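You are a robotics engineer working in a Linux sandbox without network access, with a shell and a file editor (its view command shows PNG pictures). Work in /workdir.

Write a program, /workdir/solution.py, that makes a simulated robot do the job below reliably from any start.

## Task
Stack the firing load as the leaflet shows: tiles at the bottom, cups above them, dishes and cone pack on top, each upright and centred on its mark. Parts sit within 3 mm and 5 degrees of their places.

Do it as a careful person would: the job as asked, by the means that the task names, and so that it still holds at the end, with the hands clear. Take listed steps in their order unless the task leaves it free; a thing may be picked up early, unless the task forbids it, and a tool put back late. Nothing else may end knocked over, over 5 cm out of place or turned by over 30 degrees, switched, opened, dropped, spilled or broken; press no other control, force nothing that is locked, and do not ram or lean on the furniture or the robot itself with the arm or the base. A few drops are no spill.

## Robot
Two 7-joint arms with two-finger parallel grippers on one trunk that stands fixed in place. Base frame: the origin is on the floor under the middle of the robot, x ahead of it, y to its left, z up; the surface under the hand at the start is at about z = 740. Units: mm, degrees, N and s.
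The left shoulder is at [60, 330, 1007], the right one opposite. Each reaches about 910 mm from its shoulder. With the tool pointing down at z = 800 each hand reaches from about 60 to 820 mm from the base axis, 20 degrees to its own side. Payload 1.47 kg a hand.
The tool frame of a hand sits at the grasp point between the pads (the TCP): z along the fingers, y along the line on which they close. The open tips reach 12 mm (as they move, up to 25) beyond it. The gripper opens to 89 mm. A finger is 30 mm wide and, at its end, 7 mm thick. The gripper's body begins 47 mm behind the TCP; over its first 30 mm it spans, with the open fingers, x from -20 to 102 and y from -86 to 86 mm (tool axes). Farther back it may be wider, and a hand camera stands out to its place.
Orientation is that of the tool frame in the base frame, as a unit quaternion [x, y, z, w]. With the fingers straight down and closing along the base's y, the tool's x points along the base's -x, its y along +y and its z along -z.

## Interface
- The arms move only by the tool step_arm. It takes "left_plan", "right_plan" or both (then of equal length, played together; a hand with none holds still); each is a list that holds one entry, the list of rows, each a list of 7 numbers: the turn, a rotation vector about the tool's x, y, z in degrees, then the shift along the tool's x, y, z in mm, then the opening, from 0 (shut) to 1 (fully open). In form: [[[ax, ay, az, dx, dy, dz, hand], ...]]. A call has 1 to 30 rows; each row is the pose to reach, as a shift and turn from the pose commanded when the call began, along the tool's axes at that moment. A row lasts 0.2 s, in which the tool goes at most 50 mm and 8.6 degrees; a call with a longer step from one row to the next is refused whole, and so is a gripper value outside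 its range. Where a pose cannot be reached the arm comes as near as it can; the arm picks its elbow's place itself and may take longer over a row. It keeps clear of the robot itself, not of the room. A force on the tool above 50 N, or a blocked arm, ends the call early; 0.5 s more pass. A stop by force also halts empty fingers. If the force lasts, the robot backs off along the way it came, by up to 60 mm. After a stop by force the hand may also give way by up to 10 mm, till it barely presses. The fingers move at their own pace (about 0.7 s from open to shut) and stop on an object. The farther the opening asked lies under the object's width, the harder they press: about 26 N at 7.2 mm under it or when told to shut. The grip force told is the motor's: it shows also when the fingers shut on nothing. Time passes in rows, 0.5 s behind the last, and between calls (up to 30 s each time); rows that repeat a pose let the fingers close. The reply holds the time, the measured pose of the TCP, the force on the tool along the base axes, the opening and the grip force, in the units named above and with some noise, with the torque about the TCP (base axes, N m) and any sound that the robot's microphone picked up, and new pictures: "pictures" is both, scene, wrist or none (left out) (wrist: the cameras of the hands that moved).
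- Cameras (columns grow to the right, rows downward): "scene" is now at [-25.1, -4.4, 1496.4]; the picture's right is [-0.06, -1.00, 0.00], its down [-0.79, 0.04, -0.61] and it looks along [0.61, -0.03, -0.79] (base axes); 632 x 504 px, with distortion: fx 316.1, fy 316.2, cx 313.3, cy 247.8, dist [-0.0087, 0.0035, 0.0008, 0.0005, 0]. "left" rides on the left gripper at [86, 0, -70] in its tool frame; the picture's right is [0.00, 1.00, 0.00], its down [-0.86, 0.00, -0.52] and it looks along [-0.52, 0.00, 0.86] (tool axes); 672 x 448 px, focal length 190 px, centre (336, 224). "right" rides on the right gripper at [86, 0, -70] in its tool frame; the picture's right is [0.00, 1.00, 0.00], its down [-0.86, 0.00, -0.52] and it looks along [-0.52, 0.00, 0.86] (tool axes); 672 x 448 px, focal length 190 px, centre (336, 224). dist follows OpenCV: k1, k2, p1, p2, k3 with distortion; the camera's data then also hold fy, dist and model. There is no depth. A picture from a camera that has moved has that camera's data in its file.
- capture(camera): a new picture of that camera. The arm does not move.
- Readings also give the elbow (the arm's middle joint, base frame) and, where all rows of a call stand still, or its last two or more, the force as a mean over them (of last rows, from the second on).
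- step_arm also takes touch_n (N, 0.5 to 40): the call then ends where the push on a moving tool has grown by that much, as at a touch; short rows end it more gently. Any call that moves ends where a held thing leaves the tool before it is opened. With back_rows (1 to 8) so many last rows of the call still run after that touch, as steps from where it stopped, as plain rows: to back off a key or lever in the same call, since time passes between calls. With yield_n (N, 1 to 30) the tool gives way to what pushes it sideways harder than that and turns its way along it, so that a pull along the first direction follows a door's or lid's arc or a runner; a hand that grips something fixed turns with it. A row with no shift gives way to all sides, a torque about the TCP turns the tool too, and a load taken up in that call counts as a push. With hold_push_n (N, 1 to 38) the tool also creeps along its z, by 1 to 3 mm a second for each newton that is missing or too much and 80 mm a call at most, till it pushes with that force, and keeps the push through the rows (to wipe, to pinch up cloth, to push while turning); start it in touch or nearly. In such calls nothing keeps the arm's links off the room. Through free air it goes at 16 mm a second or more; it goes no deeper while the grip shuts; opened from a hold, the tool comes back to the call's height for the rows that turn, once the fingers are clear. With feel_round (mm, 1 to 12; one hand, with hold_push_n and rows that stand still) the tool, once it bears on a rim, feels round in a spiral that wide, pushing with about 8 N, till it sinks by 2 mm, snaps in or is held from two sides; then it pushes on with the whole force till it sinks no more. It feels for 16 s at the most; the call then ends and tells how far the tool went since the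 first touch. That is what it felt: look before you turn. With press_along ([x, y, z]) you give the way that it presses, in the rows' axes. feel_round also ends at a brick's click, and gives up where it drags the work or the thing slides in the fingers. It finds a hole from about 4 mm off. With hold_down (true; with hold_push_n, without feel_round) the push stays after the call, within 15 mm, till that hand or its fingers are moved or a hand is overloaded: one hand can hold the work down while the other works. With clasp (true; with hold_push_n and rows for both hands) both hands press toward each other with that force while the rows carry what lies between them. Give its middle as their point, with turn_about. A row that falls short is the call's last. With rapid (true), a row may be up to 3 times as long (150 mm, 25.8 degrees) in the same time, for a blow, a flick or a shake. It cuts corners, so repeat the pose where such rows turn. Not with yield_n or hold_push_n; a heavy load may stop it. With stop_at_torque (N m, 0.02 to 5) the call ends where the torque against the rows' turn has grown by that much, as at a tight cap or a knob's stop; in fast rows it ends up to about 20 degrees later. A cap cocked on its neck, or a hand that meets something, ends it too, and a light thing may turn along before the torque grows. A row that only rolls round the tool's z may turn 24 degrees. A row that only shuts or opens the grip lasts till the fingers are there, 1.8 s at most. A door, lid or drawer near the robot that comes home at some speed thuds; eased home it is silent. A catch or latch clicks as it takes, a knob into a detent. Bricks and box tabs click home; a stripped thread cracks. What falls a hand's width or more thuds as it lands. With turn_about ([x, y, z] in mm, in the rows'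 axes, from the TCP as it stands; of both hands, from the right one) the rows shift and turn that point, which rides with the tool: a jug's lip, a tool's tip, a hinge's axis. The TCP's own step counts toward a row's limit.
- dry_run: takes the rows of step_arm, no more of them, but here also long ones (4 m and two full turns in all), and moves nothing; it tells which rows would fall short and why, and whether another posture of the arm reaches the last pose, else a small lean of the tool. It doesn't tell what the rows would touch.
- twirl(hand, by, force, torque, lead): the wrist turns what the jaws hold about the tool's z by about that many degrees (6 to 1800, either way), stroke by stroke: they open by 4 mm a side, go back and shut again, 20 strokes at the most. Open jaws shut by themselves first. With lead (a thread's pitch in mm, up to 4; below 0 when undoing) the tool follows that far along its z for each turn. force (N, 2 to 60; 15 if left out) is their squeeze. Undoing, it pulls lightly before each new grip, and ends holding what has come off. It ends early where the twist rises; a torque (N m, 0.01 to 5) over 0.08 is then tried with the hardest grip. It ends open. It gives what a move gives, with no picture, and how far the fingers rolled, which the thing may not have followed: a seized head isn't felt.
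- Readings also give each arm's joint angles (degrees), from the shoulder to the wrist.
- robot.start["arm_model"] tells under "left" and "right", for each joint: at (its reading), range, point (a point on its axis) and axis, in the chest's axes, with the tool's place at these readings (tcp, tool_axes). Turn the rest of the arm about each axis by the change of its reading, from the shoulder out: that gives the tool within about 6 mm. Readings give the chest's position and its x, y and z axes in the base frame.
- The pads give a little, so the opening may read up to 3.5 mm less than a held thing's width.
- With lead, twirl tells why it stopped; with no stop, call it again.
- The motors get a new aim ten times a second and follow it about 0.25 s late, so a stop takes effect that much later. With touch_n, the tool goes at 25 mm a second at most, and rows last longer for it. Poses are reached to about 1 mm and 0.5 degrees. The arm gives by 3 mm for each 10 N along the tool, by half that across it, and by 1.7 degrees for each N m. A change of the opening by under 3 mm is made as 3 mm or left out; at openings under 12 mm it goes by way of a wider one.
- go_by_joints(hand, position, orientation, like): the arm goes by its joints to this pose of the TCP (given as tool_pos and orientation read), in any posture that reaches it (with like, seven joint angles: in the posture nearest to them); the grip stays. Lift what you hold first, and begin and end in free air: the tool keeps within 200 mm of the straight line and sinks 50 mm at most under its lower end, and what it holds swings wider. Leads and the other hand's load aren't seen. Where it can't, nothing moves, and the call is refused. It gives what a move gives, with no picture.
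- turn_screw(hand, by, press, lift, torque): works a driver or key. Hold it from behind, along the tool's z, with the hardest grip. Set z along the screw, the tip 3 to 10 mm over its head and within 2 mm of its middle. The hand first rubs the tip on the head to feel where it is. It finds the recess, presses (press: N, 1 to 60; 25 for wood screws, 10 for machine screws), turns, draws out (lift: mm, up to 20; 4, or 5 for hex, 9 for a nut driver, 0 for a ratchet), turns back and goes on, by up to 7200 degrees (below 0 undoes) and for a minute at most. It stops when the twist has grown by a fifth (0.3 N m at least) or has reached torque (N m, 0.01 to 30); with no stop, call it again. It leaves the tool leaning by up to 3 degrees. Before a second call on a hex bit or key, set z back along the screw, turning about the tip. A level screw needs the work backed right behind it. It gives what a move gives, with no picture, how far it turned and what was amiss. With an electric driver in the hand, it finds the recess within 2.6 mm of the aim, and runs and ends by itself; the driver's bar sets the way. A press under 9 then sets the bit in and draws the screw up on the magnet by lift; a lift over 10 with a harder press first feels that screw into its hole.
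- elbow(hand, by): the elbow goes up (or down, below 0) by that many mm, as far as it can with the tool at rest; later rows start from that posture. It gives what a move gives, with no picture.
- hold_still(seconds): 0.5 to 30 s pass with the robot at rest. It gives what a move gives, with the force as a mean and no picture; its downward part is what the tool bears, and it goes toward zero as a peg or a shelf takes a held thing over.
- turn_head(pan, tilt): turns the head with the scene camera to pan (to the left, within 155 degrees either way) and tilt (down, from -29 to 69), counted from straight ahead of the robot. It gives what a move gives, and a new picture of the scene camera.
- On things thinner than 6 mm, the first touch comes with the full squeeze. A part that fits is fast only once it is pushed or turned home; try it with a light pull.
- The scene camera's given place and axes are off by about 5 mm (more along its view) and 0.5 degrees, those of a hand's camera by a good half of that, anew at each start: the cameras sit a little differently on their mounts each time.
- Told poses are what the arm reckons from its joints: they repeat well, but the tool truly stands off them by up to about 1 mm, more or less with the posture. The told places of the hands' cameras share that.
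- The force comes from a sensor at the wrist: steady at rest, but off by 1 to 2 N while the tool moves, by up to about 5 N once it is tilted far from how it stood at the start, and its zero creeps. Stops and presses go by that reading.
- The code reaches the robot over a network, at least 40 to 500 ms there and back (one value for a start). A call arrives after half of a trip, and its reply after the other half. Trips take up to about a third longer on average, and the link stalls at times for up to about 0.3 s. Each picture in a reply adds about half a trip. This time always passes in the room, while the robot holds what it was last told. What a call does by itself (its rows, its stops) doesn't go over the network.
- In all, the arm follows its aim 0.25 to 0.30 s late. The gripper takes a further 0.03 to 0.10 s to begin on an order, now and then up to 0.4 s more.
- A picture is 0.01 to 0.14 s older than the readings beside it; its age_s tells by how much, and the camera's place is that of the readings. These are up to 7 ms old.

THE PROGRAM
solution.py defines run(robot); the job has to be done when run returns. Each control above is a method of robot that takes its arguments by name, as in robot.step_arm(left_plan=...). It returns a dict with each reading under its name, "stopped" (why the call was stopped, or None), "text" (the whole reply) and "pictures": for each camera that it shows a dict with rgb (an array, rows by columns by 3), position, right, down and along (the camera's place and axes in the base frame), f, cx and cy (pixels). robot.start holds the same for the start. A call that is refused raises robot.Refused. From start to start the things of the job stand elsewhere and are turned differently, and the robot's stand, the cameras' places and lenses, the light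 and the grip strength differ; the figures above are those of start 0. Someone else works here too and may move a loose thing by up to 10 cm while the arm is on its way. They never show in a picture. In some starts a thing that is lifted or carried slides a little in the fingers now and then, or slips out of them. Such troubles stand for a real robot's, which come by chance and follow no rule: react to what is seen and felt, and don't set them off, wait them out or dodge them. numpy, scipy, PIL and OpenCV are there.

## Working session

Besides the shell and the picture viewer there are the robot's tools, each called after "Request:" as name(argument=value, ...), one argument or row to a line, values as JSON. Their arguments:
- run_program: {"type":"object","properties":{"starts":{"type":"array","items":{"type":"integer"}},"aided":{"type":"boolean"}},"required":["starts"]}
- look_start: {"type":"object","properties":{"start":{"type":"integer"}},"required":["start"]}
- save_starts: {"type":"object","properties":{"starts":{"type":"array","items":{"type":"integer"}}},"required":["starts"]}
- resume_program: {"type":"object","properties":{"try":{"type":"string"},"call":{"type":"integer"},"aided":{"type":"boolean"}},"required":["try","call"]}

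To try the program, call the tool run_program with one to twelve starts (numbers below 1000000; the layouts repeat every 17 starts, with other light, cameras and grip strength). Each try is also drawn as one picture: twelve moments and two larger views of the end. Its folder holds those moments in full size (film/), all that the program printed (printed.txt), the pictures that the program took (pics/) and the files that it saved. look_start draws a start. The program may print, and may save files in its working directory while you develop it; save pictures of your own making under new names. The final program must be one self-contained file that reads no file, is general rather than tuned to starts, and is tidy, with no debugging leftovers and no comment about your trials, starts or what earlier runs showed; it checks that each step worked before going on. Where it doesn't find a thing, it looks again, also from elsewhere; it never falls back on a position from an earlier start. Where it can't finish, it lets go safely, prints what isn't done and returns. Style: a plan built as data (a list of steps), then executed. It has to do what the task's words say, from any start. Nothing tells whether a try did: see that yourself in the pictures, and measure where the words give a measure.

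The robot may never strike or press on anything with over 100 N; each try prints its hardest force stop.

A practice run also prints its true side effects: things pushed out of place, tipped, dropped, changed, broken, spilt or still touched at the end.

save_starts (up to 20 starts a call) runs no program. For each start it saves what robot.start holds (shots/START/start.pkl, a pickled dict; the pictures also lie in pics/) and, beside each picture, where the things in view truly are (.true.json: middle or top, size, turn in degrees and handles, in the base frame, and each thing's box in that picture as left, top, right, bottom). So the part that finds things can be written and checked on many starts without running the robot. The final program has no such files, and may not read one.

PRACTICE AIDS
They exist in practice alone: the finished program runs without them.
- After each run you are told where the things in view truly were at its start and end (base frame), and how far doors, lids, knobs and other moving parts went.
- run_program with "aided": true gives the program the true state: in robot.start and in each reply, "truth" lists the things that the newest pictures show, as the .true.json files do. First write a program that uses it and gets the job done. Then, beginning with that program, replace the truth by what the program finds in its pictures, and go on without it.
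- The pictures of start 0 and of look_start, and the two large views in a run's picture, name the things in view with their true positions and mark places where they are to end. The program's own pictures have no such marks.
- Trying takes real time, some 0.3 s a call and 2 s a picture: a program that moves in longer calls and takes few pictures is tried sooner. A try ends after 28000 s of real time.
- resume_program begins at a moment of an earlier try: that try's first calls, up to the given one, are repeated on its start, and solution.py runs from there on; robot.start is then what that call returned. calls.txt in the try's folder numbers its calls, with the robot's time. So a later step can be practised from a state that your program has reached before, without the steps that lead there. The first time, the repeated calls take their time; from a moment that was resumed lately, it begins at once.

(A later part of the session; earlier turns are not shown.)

```bash
cd /workdir && ls && ls dev runs && wc -l src/*.py && cat src/00* 2>/dev/null; cat src/10_parts.py
```

```text
dev
pics
runs
shots
solution.py
src
start0
dev:
a.png
acc.py
b.png
base.py
bias.py
body.py
build.py
bulk01.png
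bulk02.png
bulk03.png
bulk04.png
bulk05.png
bulk06.png
bulk07.png
bulk08.png
bulk09.png
bulk10.png
bulk11.png
bulk12.png
bulk13.png
bulk14.png
bulk15.png
bulk16.png
c.png
cases.py
col.py
core.py
cp.py
crop.py
d0.txt
d1.txt
dbg.py
det.py
dev
dry.py
ex1.py
ex2.py
ex3.py
ex4.py
ex5.py
ex6.py
ex7.py
g.py
holds.py
ik.py
inh2.py
inhand.py
k0.pkl
last_solution.py
lay.py
meas.py
meas2.py
meas3.py
meas4.py
mont.py
moves.py
o1.py
o2.py
o3.py
ortho0.py
placed.py
potshape.py
pres.py
raw.py
rel.py
runs
show.py
snaps.py
src_v1
src_v2
table01.pkl
table02.pkl
table03.pkl
table04.pkl
table05.pkl
table06.pkl
table07.pkl
table08.pkl
table09.pkl
table10.pkl
table11.pkl
table12.pkl
table13.pkl
table14.pkl
table15.pkl
table16.pkl
tables.py
tagp.py
util.py

runs:
002_start1
003_start0
004_start0
006_start0
007_start0
008_start0
009_start21
009_start33
010_start1
010_start2
010_start3
010_start5
011_start10
011_start11
011_start12
011_start13
011_start14
011_start15
011_start16
011_start4
011_start6
011_start7
011_start8
011_start9
012_start34
012_start35
012_start36
012_start37
012_start38
012_start39
012_start40
012_start41
012_start42
012_start43
012_start44
012_start45
013_start0
014_start0
015_start34
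  463 src/10_parts.py
  256 src/20_fit.py
  191 src/30_hand.py
  198 src/40_find.py
  194 src/50_plan.py
  504 src/60_job.py
 1806 total
"""Stacks the kiln firing load as the leaflet shows it.

The parts are found with the cameras and measured by fitting their known outlines to the
pictures.  The job is a list of steps (see PLAN); each is carried out by looking, gripping,
carrying, setting down by touch and looking again.  Lengths are in mm, angles in degrees.
"""
from collections import Counter
from dataclasses import dataclass
from functools import lru_cache
from itertools import product, takewhile

import cv2
import numpy as np
from scipy.ndimage import gaussian_filter1d, maximum_filter1d
from scipy.spatial.transform import Rotation

# ------------------------------------------------------------------------------------------
# Poses: 4 x 4 matrices
# ------------------------------------------------------------------------------------------

UP = np.array([0.0, 0.0, 1.0])


def pose(position=(0, 0, 0), rotation=None):
    matrix = np.eye(4)
    matrix[:3, 3] = position
    if rotation is not None:
        matrix[:3, :3] = rotation
    return matrix


def turn(vector):
    return Rotation.from_rotvec(vector, degrees=True).as_matrix()


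def turn_between(start, end):
    """The turn from one pose to another, as a rotation vector in the axes of the first."""
    return Rotation.from_matrix(start[:3, :3].T @ end[:3, :3]).as_rotvec(degrees=True)


def upright(x, y, z, yaw=0.0):
    return pose((x, y, z), turn(yaw * UP))


def shifted(frame, by):
    return pose(by) @ frame


def nudged(frame, twist):
    """The pose after a shift and a turn about its own origin, both along the outer axes."""
    return pose(frame[:3, 3] + twist[:3], turn(twist[3:]) @ frame[:3, :3])


def apply(frame, points):
    return np.asarray(points, float) @ frame[:3, :3].T + frame[:3, 3]


def inverse(frame):
    return pose(-frame[:3, :3].T @ frame[:3, 3], frame[:3, :3].T)


def yaw_of(frame):
    return float(np.degrees(np.arctan2(frame[1, 0] - frame[0, 1], frame[0, 0] + frame[1, 1])))


def tilt_of(frame):
    return float(np.degrees(np.arccos(np.clip(frame[2, 2], -1, 1))))


def wrap(angle, period=360.0):
    return (angle + period / 2) % period - period / 2


def unit(vectors):
    return vectors / np.maximum(np.linalg.norm(vectors, axis=-1, keepdims=True), 1e-9)


def gap(a, b):
    """The level distance between two poses."""
    return float(np.linalg.norm(a[:2, 3] - b[:2, 3]))


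# ------------------------------------------------------------------------------------------
# The parts of the kit.  A part's origin is the middle of its underside.
# ------------------------------------------------------------------------------------------

RINGS = ((-59.0, 0.0), (59.0, 0.0))
RECTANGLE = (0.0, 53.0)
PEGS = ((-78.0, 54.0), (78.0, 54.0), (0.0, -54.0))
PEG_HEIGHT = 6.0
SPIGOT_HEIGHT = 16.0
PEG_RADIUS = 4.5

# Mixes of red, green and blue in which an edge stands out.
CHANNELS = {
    "light": (0.3, 0.5, 0.2),
    "green": (0.0, 0.6, 0.4),
    "warm": (1.5, 0.0, -1.5),
    "teal": (-1.0, 0.5, 0.5),
    "yellow": (0.5, 0.5, -1.0),
    "pink": (0.9, -1.5, 0.6),
    "brick": (0.6, -0.5, -0.65),
}

# Colours, as ranges of warmth, greenness and lightness: logarithms, against the bare table's.
COLOURS = {
    "table": ((-0.07, 0.07), (-0.035, 0.035), (-0.8, 0.25)),
    "clay": ((0.12, 0.43), (-0.02, 0.06), (-0.8, 0.7)),
    "white": ((-0.04, 0.18), (-0.05, 0.04), (0.3, 9.0)),
    "teal": ((-9.0, -0.07), (0.0, 9.0), (-9.0, 9.0)),
    "yellow": ((0.34, 9.0), (0.055, 9.0), (-9.0, 9.0)),
    "brick": ((0.36, 0.8), (-0.12, 0.0), (-0.9, 0.2)),
    "pink": ((0.05, 0.6), (-9.0, -0.06), (-0.6, 9.0)),
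    "green": ((-9.0, 0.5), (0.03, 9.0), (-9.0, 9.0)),
}
COLOUR_BLUR = (0.02, 0.008, 0.05)


@dataclass(frozen=True)
class Solid:
    """An upright cylinder (half_y is None) or box in a part's axes."""
    half_x: float
    half_y: float
    low: float
    high: float

    @property
    def narrow(self):
        return self.half_y or self.half_x

    def corners(self, grow=0.0):
        levels = (self.low, self.high + grow)
        if self.half_y is None:
            return np.vstack([ring(self.half_x + grow, z) for z in levels])
        x, y = self.half_x + grow, self.half_y + grow
        return np.vstack([area((-x, x), (-y, y), z) for z in levels])

    def distance(self, points):
        """How far points are from the solid; below zero inside it."""
        if self.half_y is None:
            side = np.hypot(points[..., 0], points[..., 1]) - self.half_x
        else:
            out_x, out_y = np.abs(points[..., 0]) - self.half_x, np.abs(points[..., 1]) - self.half_y
            side = np.hypot(np.maximum(out_x, 0), np.maximum(out_y, 0)) + np.minimum(np.maximum(out_x, out_y), 0)
        end = np.maximum(points[..., 2] - self.high, self.low - points[..., 2])
        return np.hypot(np.maximum(side, 0), np.maximum(end, 0)) + np.minimum(np.maximum(side, end), 0)

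    def hides(self, points, eye, grow=0.0):
        """Which of the points the solid hides from the eye."""
        ray = eye - points
        ray = np.where(np.abs(ray) < 1e-6, 1e-6, ray)
        slabs = [(2, self.low - grow, self.high + grow)]
        enter, leave = np.zeros(len(points)), np.ones(len(points))
        if self.half_y is None:
            a = (ray[:, :2] ** 2).sum(1)
            b = (ray[:, :2] * points[:, :2]).sum(1)
            c = (points[:, :2] ** 2).sum(1) - (self.half_x + grow) ** 2
            root = np.sqrt(np.maximum(b * b - a * c, 0))
            enter, leave = np.maximum(enter, (-b - root) / a), np.minimum(leave, (-b + root) / a)
        else:
            slabs += [(0, -self.half_x - grow, self.half_x + grow), (1, -self.half_y - grow, self.half_y + grow)]
        for axis, low, high in slabs:
            one, two = (low - points[:, axis]) / ray[:, axis], (high - points[:, axis]) / ray[:, axis]
            enter, leave = np.maximum(enter, np.minimum(one, two)), np.minimum(leave, np.maximum(one, two))
        return enter < leave


@dataclass
class Edge:
    """Points on an outline, with the way along it and the way across it to its outer side.

    Each cue is a channel and how it changes there: 'falls' or 'rises' going outward, 'line'
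    for a thin dark stroke, 'any' where the background decides.
    """
    points: np.ndarray
    along: np.ndarray
    outward: np.ndarray
    cues: tuple

    def only(self, keep):
        return Edge(self.points[keep], self.along[keep], self.outward[keep], self.cues)


@dataclass
class Patch:
    """Level points in a part's axes that show a colour; with a weight below zero, that don't."""
    colour: str
    weight: float
    points: np.ndarray


def area(xs, ys, z):
    return np.stack(np.meshgrid(xs, ys, [z]), -1).reshape(-1, 3).astype(float)


def section(xs, zs):
    """Points that are level when the part lies on its side."""
    return np.stack(np.meshgrid(xs, [0.0], zs), -1).reshape(-1, 3).astype(float)


def ring(radius, z, count=20):
    return radius * spokes(count) + z * UP


def spokes(count):
    angles = (np.arange(count) + 0.5) * 2 * np.pi / count
    return np.column_stack([np.cos(angles), np.sin(angles), np.zeros(count)])


def circle(centre, radius, count, *cues):
    outward = spokes(count)
    return Edge(np.asarray(centre, float) + radius * outward, np.cross(UP, outward), outward, cues)


def polygon(corners, z, spacing, *cues, trim=3.0):
    """The sides of a level polygon whose corners are given anticlockwise."""
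    points, along = [], []
    corners = np.column_stack([corners, np.full(len(corners), z)])
    for start, end in zip(corners, np.roll(corners, -1, axis=0)):
        length = np.linalg.norm(end - start)
        for step in np.linspace(trim, length - trim, max(2, int(length / spacing))):
            along.append((end - start) / length)
            points.append(start + step * along[-1])
    return Edge(np.array(points), np.array(along), np.cross(along, UP), cues)


def rectangle(centre, half_x, half_y, z, spacing, *cues):
    corners = np.array([(1, 1), (-1, 1), (-1, -1), (1, -1)]) * (half_x, half_y) + centre
    return polygon(corners, z, spacing, *cues)


def facing(edge, eye):
    return ((eye - edge.points) * edge.outward).sum(1) > 0


def brim(radius, z, side, eye, count, *cues):
    """Where the top (side 1) or the foot (side -1) of a cylinder shows against the background."""
    edge = circle((0, 0, z), radius, count, *cues)
    return edge.only(facing(edge, eye) != ((eye[2] - z) * side > 0))


def box_outline(halves, rounding, eye, spacing, *cues):
    """The edges of a standing box with rounded edges that show against the background."""
    points, along, outward = [], [], []
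    core = np.array(halves) - rounding
    for axis in range(3):
        way, one, two = np.roll(np.eye(3), -axis, axis=0)
        for faces in ((one, two), (one, -two), (-one, two), (-one, -two)):
            centre = halves[2] * UP + sum(faces) * core
            if np.prod(np.array(faces) @ (eye - centre)) < 0:
                out = unit(np.cross(way, eye - centre))
                out *= np.sign(out @ sum(faces))
                steps = np.linspace(-core[axis], core[axis], int(2 * core[axis] / spacing) + 1)
                points += [centre + rounding * out + step * way for step in steps]
                along += [way] * len(steps)
                outward += [out] * len(steps)
    return Edge(np.array(points), np.array(along), np.array(outward), cues)


def flanks(radius, low, high, eye, count, *cues):
    """The two lines along which the side of a cylinder turns out of sight."""
    distance = np.hypot(eye[0], eye[1])
    angles = np.arctan2(eye[1], eye[0]) + np.array([-1, 1]) * np.arccos(min(radius / max(distance, 1e-6), 1))
    outward = np.repeat(np.column_stack([np.cos(angles), np.sin(angles), (0, 0)]), count, axis=0)
    points = radius * outward + np.outer(np.tile(np.linspace(low, high, count), 2), UP)
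    edge = Edge(points, np.tile(UP, (2 * count, 1)), outward, cues)
    return edge.only(np.full(2 * count, distance > 1.3 * radius))


class Kind:
    """A sort of part: its solids, colours and outlines, and how it is gripped."""
    name = ""
    solids = ()
    patches = {}          # by the roll about its x axis at which it rests: 0 upright, 90 or 270 on its side
    symmetry = 360.0      # the turn after which it looks the same; 0 for a round part
    grip_turns = ()       # yaws of the hand against the part's; any for a round part
    tip_height = 2.0      # of the fingertips over its underside when gripped
    room = 9.0            # between each open finger and the part
    max_lean = 30.0
    engages = 0.0         # how far what it is put on sticks into it

    @property
    def height(self):
        return self.solids[-1].high

    @property
    def overlap(self):
        """How far it can slide down before it leaves the fingers."""
        return self.solids[0].high - self.tip_height

    def corners(self):
        return np.vstack([solid.corners() for solid in self.solids])

    def width(self, yaw):
        """Across the part, for a hand at that yaw against it."""
        return 2 * (self.solids[0].half_x if abs(wrap(yaw, 180.0)) > 45 else self.solids[0].narrow)

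    def rest(self, roll):
        """Its pose when it rests on a level plane at that roll, with its body over the origin."""
        frame = pose(rotation=turn((roll, 0, 0)))
        middle = apply(frame, self.solids[0].high / 2 * UP)
        return shifted(frame, (0.0, -middle[1], -apply(frame, self.corners())[:, 2].min()))

    def edges(self, eye):
        raise NotImplementedError


class Shelf(Kind):
    grip_turns, tip_height, room, max_lean, engages = (0.0, 180.0), 2.0, 7.0, 20.0, SPIGOT_HEIGHT

    def __init__(self, name, half_x, half_y, thickness, slotted):
        self.name = name
        self.solids = (Solid(half_x, half_y, 0.0, thickness),)
        slots = area((-12, -4, 4, 12), (-24.5, 24.5), thickness / 2 if slotted else thickness)
        self.patches = {0: (
            Patch("white", 0.2, area((-78, -59, -40, 40, 59, 78), (-16, 0, 16), thickness)),
            Patch("white", 0.15, area((-20, -10, 0, 10, 20), (49, 57), thickness)),
            Patch("clay", 0.15, area((-22, -14, 14, 22), (-49, -57), thickness)),
            Patch("clay", 0.2, area((-90, -62, -44, 44, 62, 90), (-64, -44, 44, 64), thickness)),
            Patch("table" if slotted else "clay", 0.15, slots),
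            Patch("clay" if slotted else "table", -0.3, slots),
            Patch("table", 0.15, rectangle((0, 0), half_x + 9, half_y + 9, thickness, 15.0).points))}
        self.marks = [circle((*centre, thickness), 27.3, 48, ("green", "line")) for centre in RINGS]
        self.marks.append(rectangle(RECTANGLE, 27.9, 11.4, thickness, 4.0, ("green", "line")))
        self.marks.append(rectangle((0, 0), half_x - 0.3, half_y - 0.3, thickness, 8.0, ("light", "falls")))
        if slotted:
            self.marks += [rectangle((0, y), 23.0, 12.4, thickness, 5.0, ("light", "rises")) for y in (-24.5, 24.5)]

    def width(self, yaw):
        """Across the bar between the slots."""
        return 24.0

    def edges(self, eye):
        return self.marks


class Prop(Kind):
    symmetry, engages = 0.0, PEG_HEIGHT

    def __init__(self, name, shoulder):
        self.name, self.shoulder = name, shoulder
        self.solids = (Solid(12.0, None, 0.0, shoulder), Solid(PEG_RADIUS, None, shoulder, shoulder + SPIGOT_HEIGHT))
        self.tip_height = max(4.0, shoulder - 36.0)
        levels = (4.0, shoulder / 2, shoulder - 2.0)
        self.patches = {
            0: ([Patch("clay", weight, ring(7.0, z, 8)) for z, weight in zip(levels, (0.4, 0.3, 0.6))]
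                + [Patch("clay", -0.35, ring(21.0, z)) for z in levels]
                + [Patch("clay", -0.3, ring(7.0, shoulder + 28.0, 8))]),
            90: ([Patch("clay", 0.35, section((-6, 0, 6), (z - 1.0, z + 1.0))) for z in levels]
                 + [Patch("clay", 0.3, section((0,), (shoulder + 7.0, shoulder + 11.0))),
                    Patch("clay", -0.5, section((-21, 21), levels)),
                    Patch("clay", -0.3, section((-11, 11), (shoulder + 11.0,))),
                    Patch("clay", -0.5, section((-6, 0, 6), (-9.0, shoulder + 24.0)))])}

    def edges(self, eye):
        body, spigot = self.solids
        hue, shade = ("warm", "falls"), ("light", "any")
        shoulder = circle((0, 0, body.high - 0.3), body.half_x - 0.3, 28, shade)
        return [brim(body.half_x, 0.2, -1, eye, 28, hue, shade),
                brim(body.half_x, body.high - 0.3, 1, eye, 28, hue, shade),
                shoulder.only(np.full(28, eye[2] > body.high)),
                brim(spigot.half_x - 1.1, spigot.high - 0.3, 1, eye, 14, shade),
                flanks(body.half_x, 2.0, body.high - 1.5, eye, int(body.high / 3), hue, shade),
                flanks(spigot.half_x, spigot.low + 2.0, spigot.high - 2.5, eye, 5, shade)]


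class Pot(Kind):
    symmetry = 0.0

    def __init__(self, name, radius, height, colour, tip_height):
        self.name, self.colour, self.tip_height = name, colour, tip_height
        self.solids = (Solid(radius, None, 0.0, height),)
        levels = np.linspace(6.0, height - 6.0, 4)
        self.patches = {
            0: (Patch(colour, 1.3, ring(radius - 2.0, height)), Patch(colour, -1.0, ring(8.0, height, 8)),
                Patch(colour, -0.4, ring(radius + 12.0, height))),
            90: (Patch(colour, 1.35, section(np.linspace(8 - radius, radius - 8, 5), levels)),
                 Patch(colour, -0.5, section((-radius - 10, radius + 10), levels)),
                 Patch(colour, -0.5, section((-14, 0, 14), (-10.0, height + 8.0)))),
            180: (Patch(colour, 0.65, ring(radius - 5.0, 8.0)), Patch(colour, 0.65, ring(8.0, 0.0, 8)),
                  Patch(colour, -0.6, ring(radius + 12.0, 8.0)))}

    def edges(self, eye):
        radius, height = self.solids[0].half_x, self.height
        cue, taper = (self.colour, "falls"), 0.02 * height
        from_the_side = abs(eye[2]) < 0.5 * np.hypot(eye[0], eye[1])
        foot = (radius - 6.0, 0.8) if from_the_side else (radius - 1.1 - taper, 4.6 + 2 * taper)
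        inner = circle((0, 0, height - 0.2), radius - 3.7, 40, (self.colour, "rises"))
        return [brim(*foot, -1, eye, 40, cue),
                brim(radius - 0.2, height + 0.2, 1, eye, 40, cue),
                inner.only(np.full(40, eye[2] > height + 0.15 * np.hypot(eye[0], eye[1]))),
                flanks(radius - taper, 8.0, height - 2.0, eye, int(height / 5), cue)]


class Tile(Kind):
    name, symmetry, grip_turns, tip_height, max_lean = "tile", 90.0, (0.0, 90.0, 180.0, 270.0), 2.2, 25.0
    solids = (Solid(23.0, 23.0, 0.0, 9.0),)
    patches = {0: (Patch("pink", 0.6, ring(9.5, 9.0)), Patch("white", 0.4, area((-18, 18), (-18, 18), 9.0)),
                   Patch("white", -0.4, rectangle((0, 0), 28.0, 28.0, 9.0, 8.0).points))}

    def __init__(self):
        angles = np.arange(16) * np.pi / 8
        radii = np.tile((18.3, 13.6), 8)
        star = np.column_stack([radii * np.cos(angles), radii * np.sin(angles)])
        self.marks = [rectangle((0, 0), 23.0, 23.0, self.height, 3.5, ("light", "falls")),
                      polygon(star, self.height, 2.5, ("pink", "falls"), trim=2.3),
                      circle((0, 0, self.height), 4.6, 12, ("yellow", "falls"))]

    def edges(self, eye):
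        return self.marks


class ConePack(Kind):
    name, grip_turns, tip_height, max_lean = "cone pack", (0.0, 90.0, 180.0, 270.0), 2.5, 25.0
    solids = (Solid(24.0, 9.0, 0.0, 12.0), Solid(18.0, 3.0, 12.0, 36.0))
    cones = (Patch("pink", 0.25, area((-15,), (0,), 19.0)), Patch("green", 0.25, area((15,), (0,), 19.0)))
    lying = (Patch("brick", 0.8, section(np.linspace(-20, 20, 9), (3, 9))),
             Patch("brick", -0.4, section((-32, 32), (3, 9))),
             Patch("brick", -0.4, section(np.linspace(-20, 20, 9), (-8, 24))), *cones)
    patches = {0: (Patch("brick", 0.8, area(np.linspace(-20, 20, 9), (-5, 5), 6.0)),
                   Patch("brick", -0.8, rectangle((0, 0), 32.0, 17.0, 6.0, 6.0).points), *cones),
               90: lying, 270: lying}

    def edges(self, eye):
        return [box_outline((24.0, 9.0, 5.9), 3.2, eye, 2.2, ("brick", "falls"))]


BASE = Shelf("bottom shelf", 100.0, 75.0, 14.0, slotted=False)
SHELF = Shelf("slotted shelf", 95.0, 70.0, 10.0, slotted=True)
SHORT_PROP = Prop("short prop", 26.0)
TALL_PROP = Prop("tall prop", 56.0)
CUP = Pot("cup", 23.0, 44.0, "teal", 9.0)
DISH = Pot("dish", 27.0, 20.0, "yellow", 3.0)
TILE = Tile()
CONES = ConePack()
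KIT = {BASE: 1, SHELF: 2, SHORT_PROP: 3, TALL_PROP: 3, TILE: 2, CUP: 2, DISH: 2, CONES: 1}


@dataclass(eq=False)
class Thing:
    """A part and where it is believed to be."""
    kind: Kind
    pose: np.ndarray

    @property
    def roll(self):
        """How it rests: 0 upright, 90 or 270 on its side, 180 upside down."""
        return round(np.degrees(np.arctan2(self.pose[2, 1], self.pose[2, 2])) / 90) % 4 * 90

    @property
    def middle(self):
        return apply(self.pose, self.kind.solids[0].high / 2 * UP)

    @property
    def top(self):
        return float(apply(self.pose, self.kind.corners())[:, 2].max())

    def bears(self, other):
        """Whether the other thing is over this one."""
        x, y, z = apply(inverse(self.pose), other.middle)
        return z > self.kind.height and self.kind.solids[0].distance(np.array([x, y, 0.0])) < 8.0
```

```bash
cd /workdir && cat src/20_fit.py src/30_hand.py
```

```text
# ------------------------------------------------------------------------------------------
# Pictures, and fitting a part's outlines to them
# ------------------------------------------------------------------------------------------

SLIDE = np.eye(6)[[0, 1]]
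SLIDE_AND_TURN = np.eye(6)[[0, 1, 5]]
LEVEL = np.eye(6)[[0, 1, 5, 2]]
FREE = np.eye(6)
PROFILE_STEP = 0.5


class Picture:
    """A picture with its camera.  `mount` is shared by all pictures of one camera: the shift
    and turn, in the camera's axes, by which it truly stands off its told pose."""

    def __init__(self, data, mount, hand=None, blockers=()):
        self.rgb = np.asarray(data["rgb"], np.uint8)[..., :3]
        self.focal = np.array([data["f"], data.get("fy", data["f"])], float)
        self.centre = np.array([data["cx"], data["cy"]], float)
        self.lens = np.array([[self.focal[0], 0, self.centre[0]], [0, self.focal[1], self.centre[1]], [0, 0, 1]])
        if data.get("dist") is not None:
            self.rgb = cv2.undistort(self.rgb, self.lens, np.asarray(data["dist"], float))
        left, _, right = np.linalg.svd(np.column_stack([data["right"], data["down"], data["along"]]))
        self.told = pose(data["position"], left @ right)
        self.mount, self.hand, self.blockers = mount, hand, blockers
        self.height, self.width = self.rgb.shape[:2]
        self.cache = {}

    @property
    def camera(self):
        return self.told @ pose(self.mount[:3], turn(self.mount[3:]))

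    @property
    def eye(self):
        return self.camera[:3, 3]

    def project(self, points):
        local = apply(inverse(self.camera), points)
        return local[..., :2] / np.maximum(local[..., 2:], 1e-3) * self.focal + self.centre

    def ground(self, pixels, z):
        """Where the rays through the pixels meet a level plane."""
        flat = (np.asarray(pixels, float) - self.centre) / self.focal
        rays = np.concatenate([flat, np.ones(flat.shape[:-1] + (1,))], -1) @ self.camera[:3, :3].T
        return self.eye + rays * (z - self.eye[2]) / np.minimum(rays[..., 2:], -1e-3)

    def blank(self, image, corners):
        """Sets to zero the pixels on which a convex body with these corners shows."""
        if apply(inverse(self.camera), corners)[:, 2].min() > 5.0:
            cv2.fillConvexPoly(image, cv2.convexHull(np.round(self.project(corners)).astype(np.int32)), 0)

    def channel(self, name):
        if name not in self.cache:
            image = self.rgb.astype(np.float32) @ np.array(CHANNELS[name], np.float32)
            if name == "brick":     # without the shelf's thin red lines
                image = cv2.morphologyEx(blur(image, 0.5), cv2.MORPH_OPEN, np.ones((5, 5)))
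            self.cache[name] = image
        return self.cache[name]

    def sees(self, points, others=(), margin=3.0):
        """Which points are in the picture and hidden neither by the hand nor by other things."""
        pixels = self.project(points)
        seen = (pixels > margin).all(1) & (pixels < (self.width - margin, self.height - margin)).all(1)
        screens = list(self.blockers) + [(t.pose, solid) for t in others for solid in t.kind.solids]
        eye = self.eye
        for frame, solid in screens:
            back = inverse(frame)
            seen &= ~solid.hides(apply(back, points), apply(back, eye), -0.3)
        return seen


def sample(image, pixels):
    pixels = np.asarray(pixels, np.float32)
    return cv2.remap(image, pixels[..., 0], pixels[..., 1], cv2.INTER_LINEAR, borderMode=cv2.BORDER_REPLICATE)


class Trace:
    """The visible outline points of a part in one picture, and how much the picture looks like
    the edge in question at each offset across the outline."""

    def __init__(self, picture, kind, frame, others, span):
        self.picture = picture
        eye = apply(inverse(frame), picture.eye)
        edges = [e for e in kind.edges(eye) if len(e.points)]
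        local = np.vstack([e.points for e in edges])
        group = np.concatenate([np.full(len(e.points), i) for i, e in enumerate(edges)])
        points = apply(frame, local)
        along = np.vstack([e.along for e in edges]) @ frame[:3, :3].T
        outward = np.vstack([e.outward for e in edges]) @ frame[:3, :3].T
        seen = picture.sees(points + 0.8 * outward * (1, 1, 0) + 0.5 * UP, others)
        for solid in kind.solids if len(kind.solids) > 1 else ():
            seen &= ~solid.hides(local, eye, -1.5)
        self.total = len(local)
        self.local, points, group = local[seen], points[seen], group[seen]
        self.pixels = picture.project(points)
        tangent = unit(picture.project(points + 0.1 * along[seen]) - self.pixels)
        self.normal = tangent[:, ::-1] * (1, -1)
        away = ((picture.project(points + 0.1 * outward[seen]) - self.pixels) * self.normal).sum(1)
        self.normal *= np.where(away < 0, -1.0, 1.0)[:, None]
        half = int(np.ceil(span / PROFILE_STEP)) + 6
        offsets = np.arange(-half, half + 1) * PROFILE_STEP
        response = np.zeros((len(points), len(offsets)))
        for index, edge in enumerate(edges):
            rows = group == index
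            if rows.any():
                line = self.pixels[rows, None] + offsets[:, None] * self.normal[rows, None]
                lines = [line + side * tangent[rows, None] for side in (-1, 0, 1)]
                response[rows] = np.max([self.respond(sum(sample(picture.channel(channel), l) for l in lines) / 3, style)
                                         for channel, style in edge.cues], axis=0)
        self.offsets, self.response = offsets[5:-5], response[:, 5:-5]

    @staticmethod
    def respond(profile, style):
        if style == "line":
            return 6.0 * gaussian_filter1d(profile, 2.0, order=2)
        slope = 2.0 * gaussian_filter1d(profile, 1.6, order=1)
        return {"rises": slope, "falls": -slope, "any": np.abs(slope)}[style]

    def across(self, frame):
        """How far the outline points lie across the traced outline when the part has that pose."""
        return ((self.picture.project(apply(frame, self.local)) - self.pixels) * self.normal).sum(1)

    def slopes(self, frame, twists):
        return np.column_stack([(self.across(nudged(frame, 0.01 * t)) - self.across(frame)) / 0.01 for t in twists])

    def peaks(self, within):
        """Offset and weight of the best edge near each point."""
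        response = self.response
        summit = np.zeros_like(response, bool)
        summit[:, 1:-1] = (response[:, 1:-1] >= response[:, :-2]) & (response[:, 1:-1] > response[:, 2:])
        merit = np.where(summit, np.sqrt(np.maximum(response, 0)), 0) * np.exp(-0.5 * (self.offsets / within) ** 2)
        best = np.clip(merit.argmax(1), 1, len(self.offsets) - 2)
        rows = np.arange(len(best))
        before, top, after = (response[rows, best + i] for i in (-1, 0, 1))
        fine = np.clip(0.5 * (before - after) / np.minimum(before - 2 * top + after, -1e-6), -1, 1)
        return self.offsets[best] + PROFILE_STEP * fine, np.where(summit[rows, best], edge_weight(top), 0.0)


def edge_weight(response):
    strength = np.maximum(response, 0) ** 2
    return strength / (strength + 3.0 ** 2)


@dataclass
class Fit:
    pose: np.ndarray
    match: float      # the share of the visible outline that lies on an edge in the pictures
    seen: float       # how many whole outlines' worth was visible

    def good(self, match=0.5, seen=0.3):
        return self.match >= match and self.seen >= seen


def search(kind, frame, pictures, twists, spans, others=()):
    """The pose, on a grid along the twists, at which the outlines meet the most edges."""
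    axes = [np.linspace(-span, span, 2 * min(int(np.ceil(span / 0.7)), 14 if len(spans) < 3 else 9) + 1)
            for span in spans]
    grid = np.stack(np.meshgrid(*axes, indexing="ij"), -1).reshape(-1, len(axes))
    score = -0.5 * ((grid / spans) ** 2).sum(1)
    for picture in pictures:
        scale = picture.focal[0] / np.linalg.norm(picture.eye - frame[:3, 3])
        trace = Trace(picture, kind, frame, others, 2.5 * scale * max(spans) + 2)
        if len(trace.local):
            merit = maximum_filter1d(np.log1p(np.maximum(trace.response, 0) ** 2 / 9.0), 2, axis=1)
            moves = (trace.slopes(frame, twists) @ grid.T - trace.offsets[0]) / PROFILE_STEP
            columns = np.clip(np.ceil(moves), 0, len(trace.offsets) - 1).astype(int)
            score += np.take_along_axis(merit, columns, 1).sum(0)
    return nudged(frame, grid[score.argmax()] @ twists)


def fit(kind, frame, pictures, twists=None, spans=None, others=(), stiffness=0.02):
    """Moves a part along the given twists till its outlines lie on the pictures' edges.
    With spans, it first searches that far along each of the leading twists."""
    if twists is None:
        twists = SLIDE_AND_TURN if kind.symmetry else SLIDE
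    if spans is not None:
        spans = np.array(spans[:len(twists)], float)
        frame = search(kind, frame, pictures, twists[:len(spans)], spans, others)
    moved = np.zeros(len(twists))
    for within in (2.0, 1.5, 1.0, 1.0):
        traces = [Trace(picture, kind, frame, others, 3.0) for picture in pictures]
        seen = sum(len(t.local) / t.total for t in traces)
        traces = [t for t in traces if len(t.local)]
        if not traces:
            return Fit(frame, 0.0, 0.0)
        offsets, weights = (np.concatenate(part) for part in zip(*(t.peaks(within) for t in traces)))
        slopes = np.vstack([t.slopes(frame, twists) for t in traces])
        step = robust_step(slopes, offsets, weights, within / 2, np.ones(len(twists)) * stiffness, moved)
        frame, moved = nudged(frame, step @ twists), moved + step
    match = np.mean((np.abs(offsets - slopes @ step) < 0.9) * np.minimum(2 * weights, 1))
    return Fit(frame, float(match), seen)


def robust_step(slopes, offsets, weights, scale, stiffness, moved):
    """Least squares that discounts outliers, with a spring on each unknown."""
    step = np.zeros(slopes.shape[1])
    for _ in range(5):
        trust = weights / (1 + ((offsets - slopes @ step) / scale) ** 2)
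        step = np.linalg.solve(slopes.T @ (trust[:, None] * slopes) + np.diag(stiffness),
                               slopes.T @ (trust * offsets) - stiffness * moved)
    return step


def calibrate(pictures, shelves, table_z):
    """Finds how the cameras truly sit on the hands, and the table's height, from the shelves as
    seen in many poses.  Moves the mounts and the shelves, and returns the height."""
    mounts = list({id(p.mount): p.mount for p in pictures}.values())
    first_shelf, first_picture = 1 + 6 * len(mounts), 1 + 6 * len(mounts) + 3 * len(shelves)
    spread = [0.7] + [4.0, 4.0, 4.0, 0.5, 0.5, 0.5] * len(mounts) + [20.0] * 3 * len(shelves) + [0.3] * 3 * len(pictures)
    stiffness = 0.6 / np.square(spread)
    moved = np.zeros(len(spread))
    for span, within in ((10.0, None), (6.0, None), (4.0, 2.0), (3.0, 1.5), (3.0, 1.0), (3.0, 1.0)):
        rows, offsets, weights = [], [], []
        for p, picture in enumerate(pictures):
            m = next(i for i, mount in enumerate(mounts) if mount is picture.mount)
            for s, shelf in enumerate(shelves):
                others = [other for other in shelves if other is not shelf]
                frame = shelf.pose
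                if within is None:
                    alone = fit(shelf.kind, frame, [picture], LEVEL, (span, span, 2.0), others)
                    if not alone.good(0.6, 0.4):
                        continue
                    frame = alone.pose
                trace = Trace(picture, shelf.kind, frame, others, 4.0)
                if len(trace.local) < 0.3 * trace.total:
                    continue
                offset, weight = trace.peaks(within or 1.0)
                if np.mean((np.abs(offset) < 2.0) * weight) < 0.35:
                    continue
                here = trace.across(shelf.pose)
                slopes = trace.slopes(shelf.pose, FREE)
                row = np.zeros((len(offset), len(spread)))
                row[:, 0] = slopes[:, 2]
                for i in range(6):
                    picture.mount[i] += 0.01
                    row[:, 1 + 6 * m + i] = (trace.across(shelf.pose) - here) / 0.01
                    picture.mount[i] -= 0.01
                row[:, first_shelf + 3 * s:first_shelf + 3 * s + 3] = slopes[:, [0, 1, 5]]
                row[:, first_picture + 3 * p:first_picture + 3 * p + 3] = slopes[:, :3]
                rows.append(row)
                offsets.append(offset - here)
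                weights.append(weight)
        if not rows:
            break
        step = robust_step(np.vstack(rows), np.concatenate(offsets), np.concatenate(weights),
                           (within or 6.0) / 2, stiffness, moved)
        moved[:first_picture] += step[:first_picture]
        table_z += step[0]
        for m, mount in enumerate(mounts):
            mount += step[1 + 6 * m:7 + 6 * m]
        for s, shelf in enumerate(shelves):
            shelf.pose = nudged(shelf.pose, [*step[first_shelf + 3 * s:first_shelf + 3 * s + 3], step[0]] @ LEVEL)
    note("calibrated", table_z, *mounts, len(rows), step[first_picture:].std())  # DBG
    return table_z


# ------------------------------------------------------------------------------------------
# The hands
# ------------------------------------------------------------------------------------------

FULL_OPENING = 88.7
FINGERS_DOWN = np.diag([-1.0, 1.0, -1.0])
ARM_LENGTH = 649.0            # from the shoulder to the wrist, stretched
WRIST_BACK, WRIST_ASIDE = 247.0, 76.0
ROLL_RANGE = (-8.0, 325.0)    # of the hand's yaw against the bearing from its shoulder
EASY_POSTURE = [-100.0, 35.0, 120.0, 120.0, -25.0, 85.0, -135.0]   # in it no joint's stop limits the reach ahead


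class Setback(Exception):
    """Something did not go as it should; the step is begun anew after a fresh look."""


def tool_axes(yaw, lean=0.0):
    """Fingers down, leaning about the closing line; above zero the camera's side goes down."""
    return turn(yaw * UP) @ FINGERS_DOWN @ turn((0, -lean, 0))


def tool_yaw(frame):
    return yaw_of(frame[:3, :3] @ FINGERS_DOWN)


def tip_reach(opening):
    """How far the fingertips reach beyond the TCP; they swing on links."""
    return np.sqrt(55.0 ** 2 - (opening / 2 - 8.9) ** 2) - 29.6


def gripper_boxes(opening):
    """The gripper as boxes in the tool's axes: (x from, x to, y from, y to, z from, z to)."""
    tip, inner = tip_reach(opening), opening / 2
    finger = [(-15.0, 15.0, inner, inner + 7.0, tip - 38.0, tip),
              (-9.0, 9.0, inner + 7.0, inner + 13.0, tip - 38.0, tip - 9.0),
              (-15.0, 15.0, inner + 2.0, inner + 22.0, tip - 60.0, tip - 38.0),
              (-15.0, 15.0, inner + 22.0, inner + 36.0, tip - 70.0, tip - 50.0)]
    mirrored = [(x0, x1, -y1, -y0, z0, z1) for x0, x1, y0, y1, z0, z1 in finger]
    return finger + mirrored + [(-22.0, 26.0, -inner - 44.0, inner + 44.0, -77.0, -47.0)]


@lru_cache(maxsize=64)
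def gripper_points(opening):
    """Points all over the gripper, its camera and the wrist behind them."""
    boxes = gripper_boxes(opening) + [(26.0, 104.0, -26.0, 26.0, -77.0, -47.0),
                                      (26.0, 114.0, -24.0, 24.0, -110.0, -77.0),
                                      (-24.0, 24.0, -72.0, 72.0, -110.0, -77.0)]
    points = [ring(42.0, -80.0, 12)] + [ring(58.0, -back, 24) for back in (80.0, 115.0, 160.0, 220.0, 290.0)]
    for box in boxes:
        spacing = 8.0 if box[5] > -40 else 16.0 if box[5] > -60 else 32.0
        axes = [np.linspace(box[i], box[i + 1], int((box[i + 1] - box[i]) / spacing) + 2) for i in (0, 2, 4)]
        grid = np.stack(np.meshgrid(*axes), -1).reshape(-1, 3)
        on_edge = (np.isclose(grid, box[0::2]) | np.isclose(grid, box[1::2]))
        points.append(grid[(on_edge.sum(1) > 1) | np.isclose(grid[:, 2], box[5])])
    return np.vstack(points)


class Hand:
    """One arm: its readings, straight moves of its tool, its grip and its camera."""

    def __init__(self, robot, name):
        self.robot, self.name = robot, name
        self.side = 1.0 if name == "left" else -1.0
        self.mount = np.zeros(6)
        self.asked = FULL_OPENING
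        self.read(robot.start)
        self.aim = self.pose
        chest = pose(robot.start["chest position"], np.array(robot.start["chest axes"], float).T)
        self.shoulder = apply(chest, robot.start["arm_model"][name]["point"][0])
        self.held = None        # the thing in the fingers
        self.in_hand = None     # its pose in the tool's axes
        self.held_width = 0.0
        self.taken_from = None
        self.missed = []        # poses that the tool did not get to

    def read(self, reply):
        self.pose = pose(reply[self.name + "_tool_pos"],
                         Rotation.from_quat(reply[self.name + "_orientation"]).as_matrix())
        self.opening = float(reply[self.name + "_gripper_width"])
        self.force = np.array(reply[self.name + "_wrist_force"], float)
        self.joints = list(reply[self.name + "_joint angles"])
        self.stopped = reply.get("stopped")

    @property
    def cramped(self):
        """Whether the arm is in a posture in which a joint's stop limits its reach."""
        return self.joints[1] < 0 and self.joints[0] > 0

    @property
    def holding(self):
        return self.held is not None and abs(self.opening - self.held_width) < 4.0

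    def picture(self, data):
        blockers = []
        for x0, x1, y0, y1, z0, z1 in gripper_boxes(self.opening):
            frame = self.pose @ pose(((x0 + x1) / 2, (y0 + y1) / 2, 0))
            blockers.append((frame, Solid((x1 - x0) / 2 + 1.0, (y1 - y0) / 2 + 1.0, z0 - 1.0, z1 + 1.0)))
        return Picture(data, self.mount, self, blockers)

    def look(self):
        return self.picture(self.robot.capture(camera=self.name)["pictures"][self.name])

    def roll(self, frame):
        """The tool's yaw, unwrapped in the way that the wrist turns."""
        bearing = np.degrees(np.arctan2(*(frame[:2, 3] - self.shoulder[:2])[::-1]))
        middle = np.mean(ROLL_RANGE)
        against = wrap(self.side * (tool_yaw(frame) - bearing) - middle) + middle
        return bearing + self.side * against, against

    def spare_reach(self, frame):
        """By how much the arm could still stretch at this pose; below zero it is out of reach."""
        if not ROLL_RANGE[0] <= self.roll(frame)[1] <= ROLL_RANGE[1]:
            return -1000.0
        to_wrist = frame[:3, 3] - WRIST_BACK * frame[:3, 2] - self.shoulder
        along = to_wrist @ frame[:3, 2]
        aside = np.linalg.norm(to_wrist - along * frame[:3, 2]) - WRIST_ASIDE
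        return ARM_LENGTH - float(np.hypot(along, aside))

    def row(self, frame):
        shift = apply(inverse(self.aim), frame[:3, 3])
        return [*map(float, turn_between(self.aim, frame)), *map(float, shift), float(self.asked / FULL_OPENING)]

    def reaches(self, *frames):
        """Asks the robot whether the tool would get through these poses."""
        way = [f for a, b in zip((self.aim, *frames), frames) for f in self.between(a, b, 400.0, 60.0)]
        try:
            return "fall short" not in self.robot.dry_run(**{self.name + "_plan": [[self.row(f) for f in way]]})["text"]
        except self.robot.Refused:
            return False

    def between(self, start, end, speed, spin):
        """Poses, one a row, on the straight way from one pose to another."""
        yaws = self.roll(start)[0], self.roll(end)[0]
        tilts = [turn(-yaw * UP) @ frame[:3, :3] for yaw, frame in zip(yaws, (start, end))]
        swing = Rotation.from_matrix(tilts[0].T @ tilts[1]).as_rotvec(degrees=True)
        shift = end[:3, 3] - start[:3, 3]
        angle = np.hypot(yaws[1] - yaws[0], np.linalg.norm(swing))
        count = int(np.ceil(max(np.linalg.norm(shift) / speed, angle / spin, 1e-6)))
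        return [pose(start[:3, 3] + t * shift, turn((yaws[0] + t * (yaws[1] - yaws[0])) * UP) @ tilts[0] @ turn(t * swing))
                for t in np.arange(1, count + 1) / count]

    def play(self, frames, **options):
        """Runs through the poses; False if the robot ended the move early."""
        while frames:
            rows = list(takewhile(lambda row: np.linalg.norm(row[:3]) < 160, map(self.row, frames[:30])))
            self.read(self.robot.step_arm(**{self.name + "_plan": [rows]}, **options))
            reached, frames = frames[len(rows) - 1], frames[len(rows):]
            error = np.concatenate([self.pose[:3, 3] - reached[:3, 3], reached[:3, :3] @ turn_between(reached, self.pose)])
            if self.stopped:
                note(self.name, "stopped:", self.stopped, self.pose[:3, 3], self.force)  # DBG
                self.aim = self.pose
                return False
            # Rows count from the pose last asked for, so only a part of the error is taken over.
            self.aim = nudged(reached, 0.4 * error)
            if np.linalg.norm(error[:3]) > 5 or np.linalg.norm(error[3:]) > 3:
                note(self.name, "fell short", error)  # DBG
                self.aim, self.stopped = self.pose, "it fell short"
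                return False
        return True

    def move(self, *targets, speed=35.0, spin=7.5, **options):
        frames, start = [], self.aim
        for target in targets:
            frames += self.between(start, target, speed, spin)
            start = target
        return self.play(frames + [start], **options)

    def go(self, *targets, **options):
        if not self.move(*targets, **options):
            if self.holding or not self.held:
                self.missed.append(targets[-1])
            raise Setback(f"the {self.name} hand stopped on its way: {self.stopped}")

    def ease(self, frame):
        """Goes by the joints to a pose in free air, and takes up the easy posture there."""
        self.read(self.robot.go_by_joints(hand=self.name, position=frame[:3, 3].tolist(), like=EASY_POSTURE,
                                          orientation=Rotation.from_matrix(frame[:3, :3]).as_quat().tolist()))
        self.aim = self.pose

    def settle(self, target, within=0.45):
        """Goes to a pose nearby, and corrects till it is there."""
        for _ in range(4):
            self.go(target, speed=8.0, spin=2.0)
            if gap(self.pose, target) < within and np.linalg.norm(turn_between(self.pose, target)) < 0.4:
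                return

    def grip(self, opening):
        self.asked = float(np.clip(opening, 0, FULL_OPENING))
        return self.play([self.aim] * 2)
```

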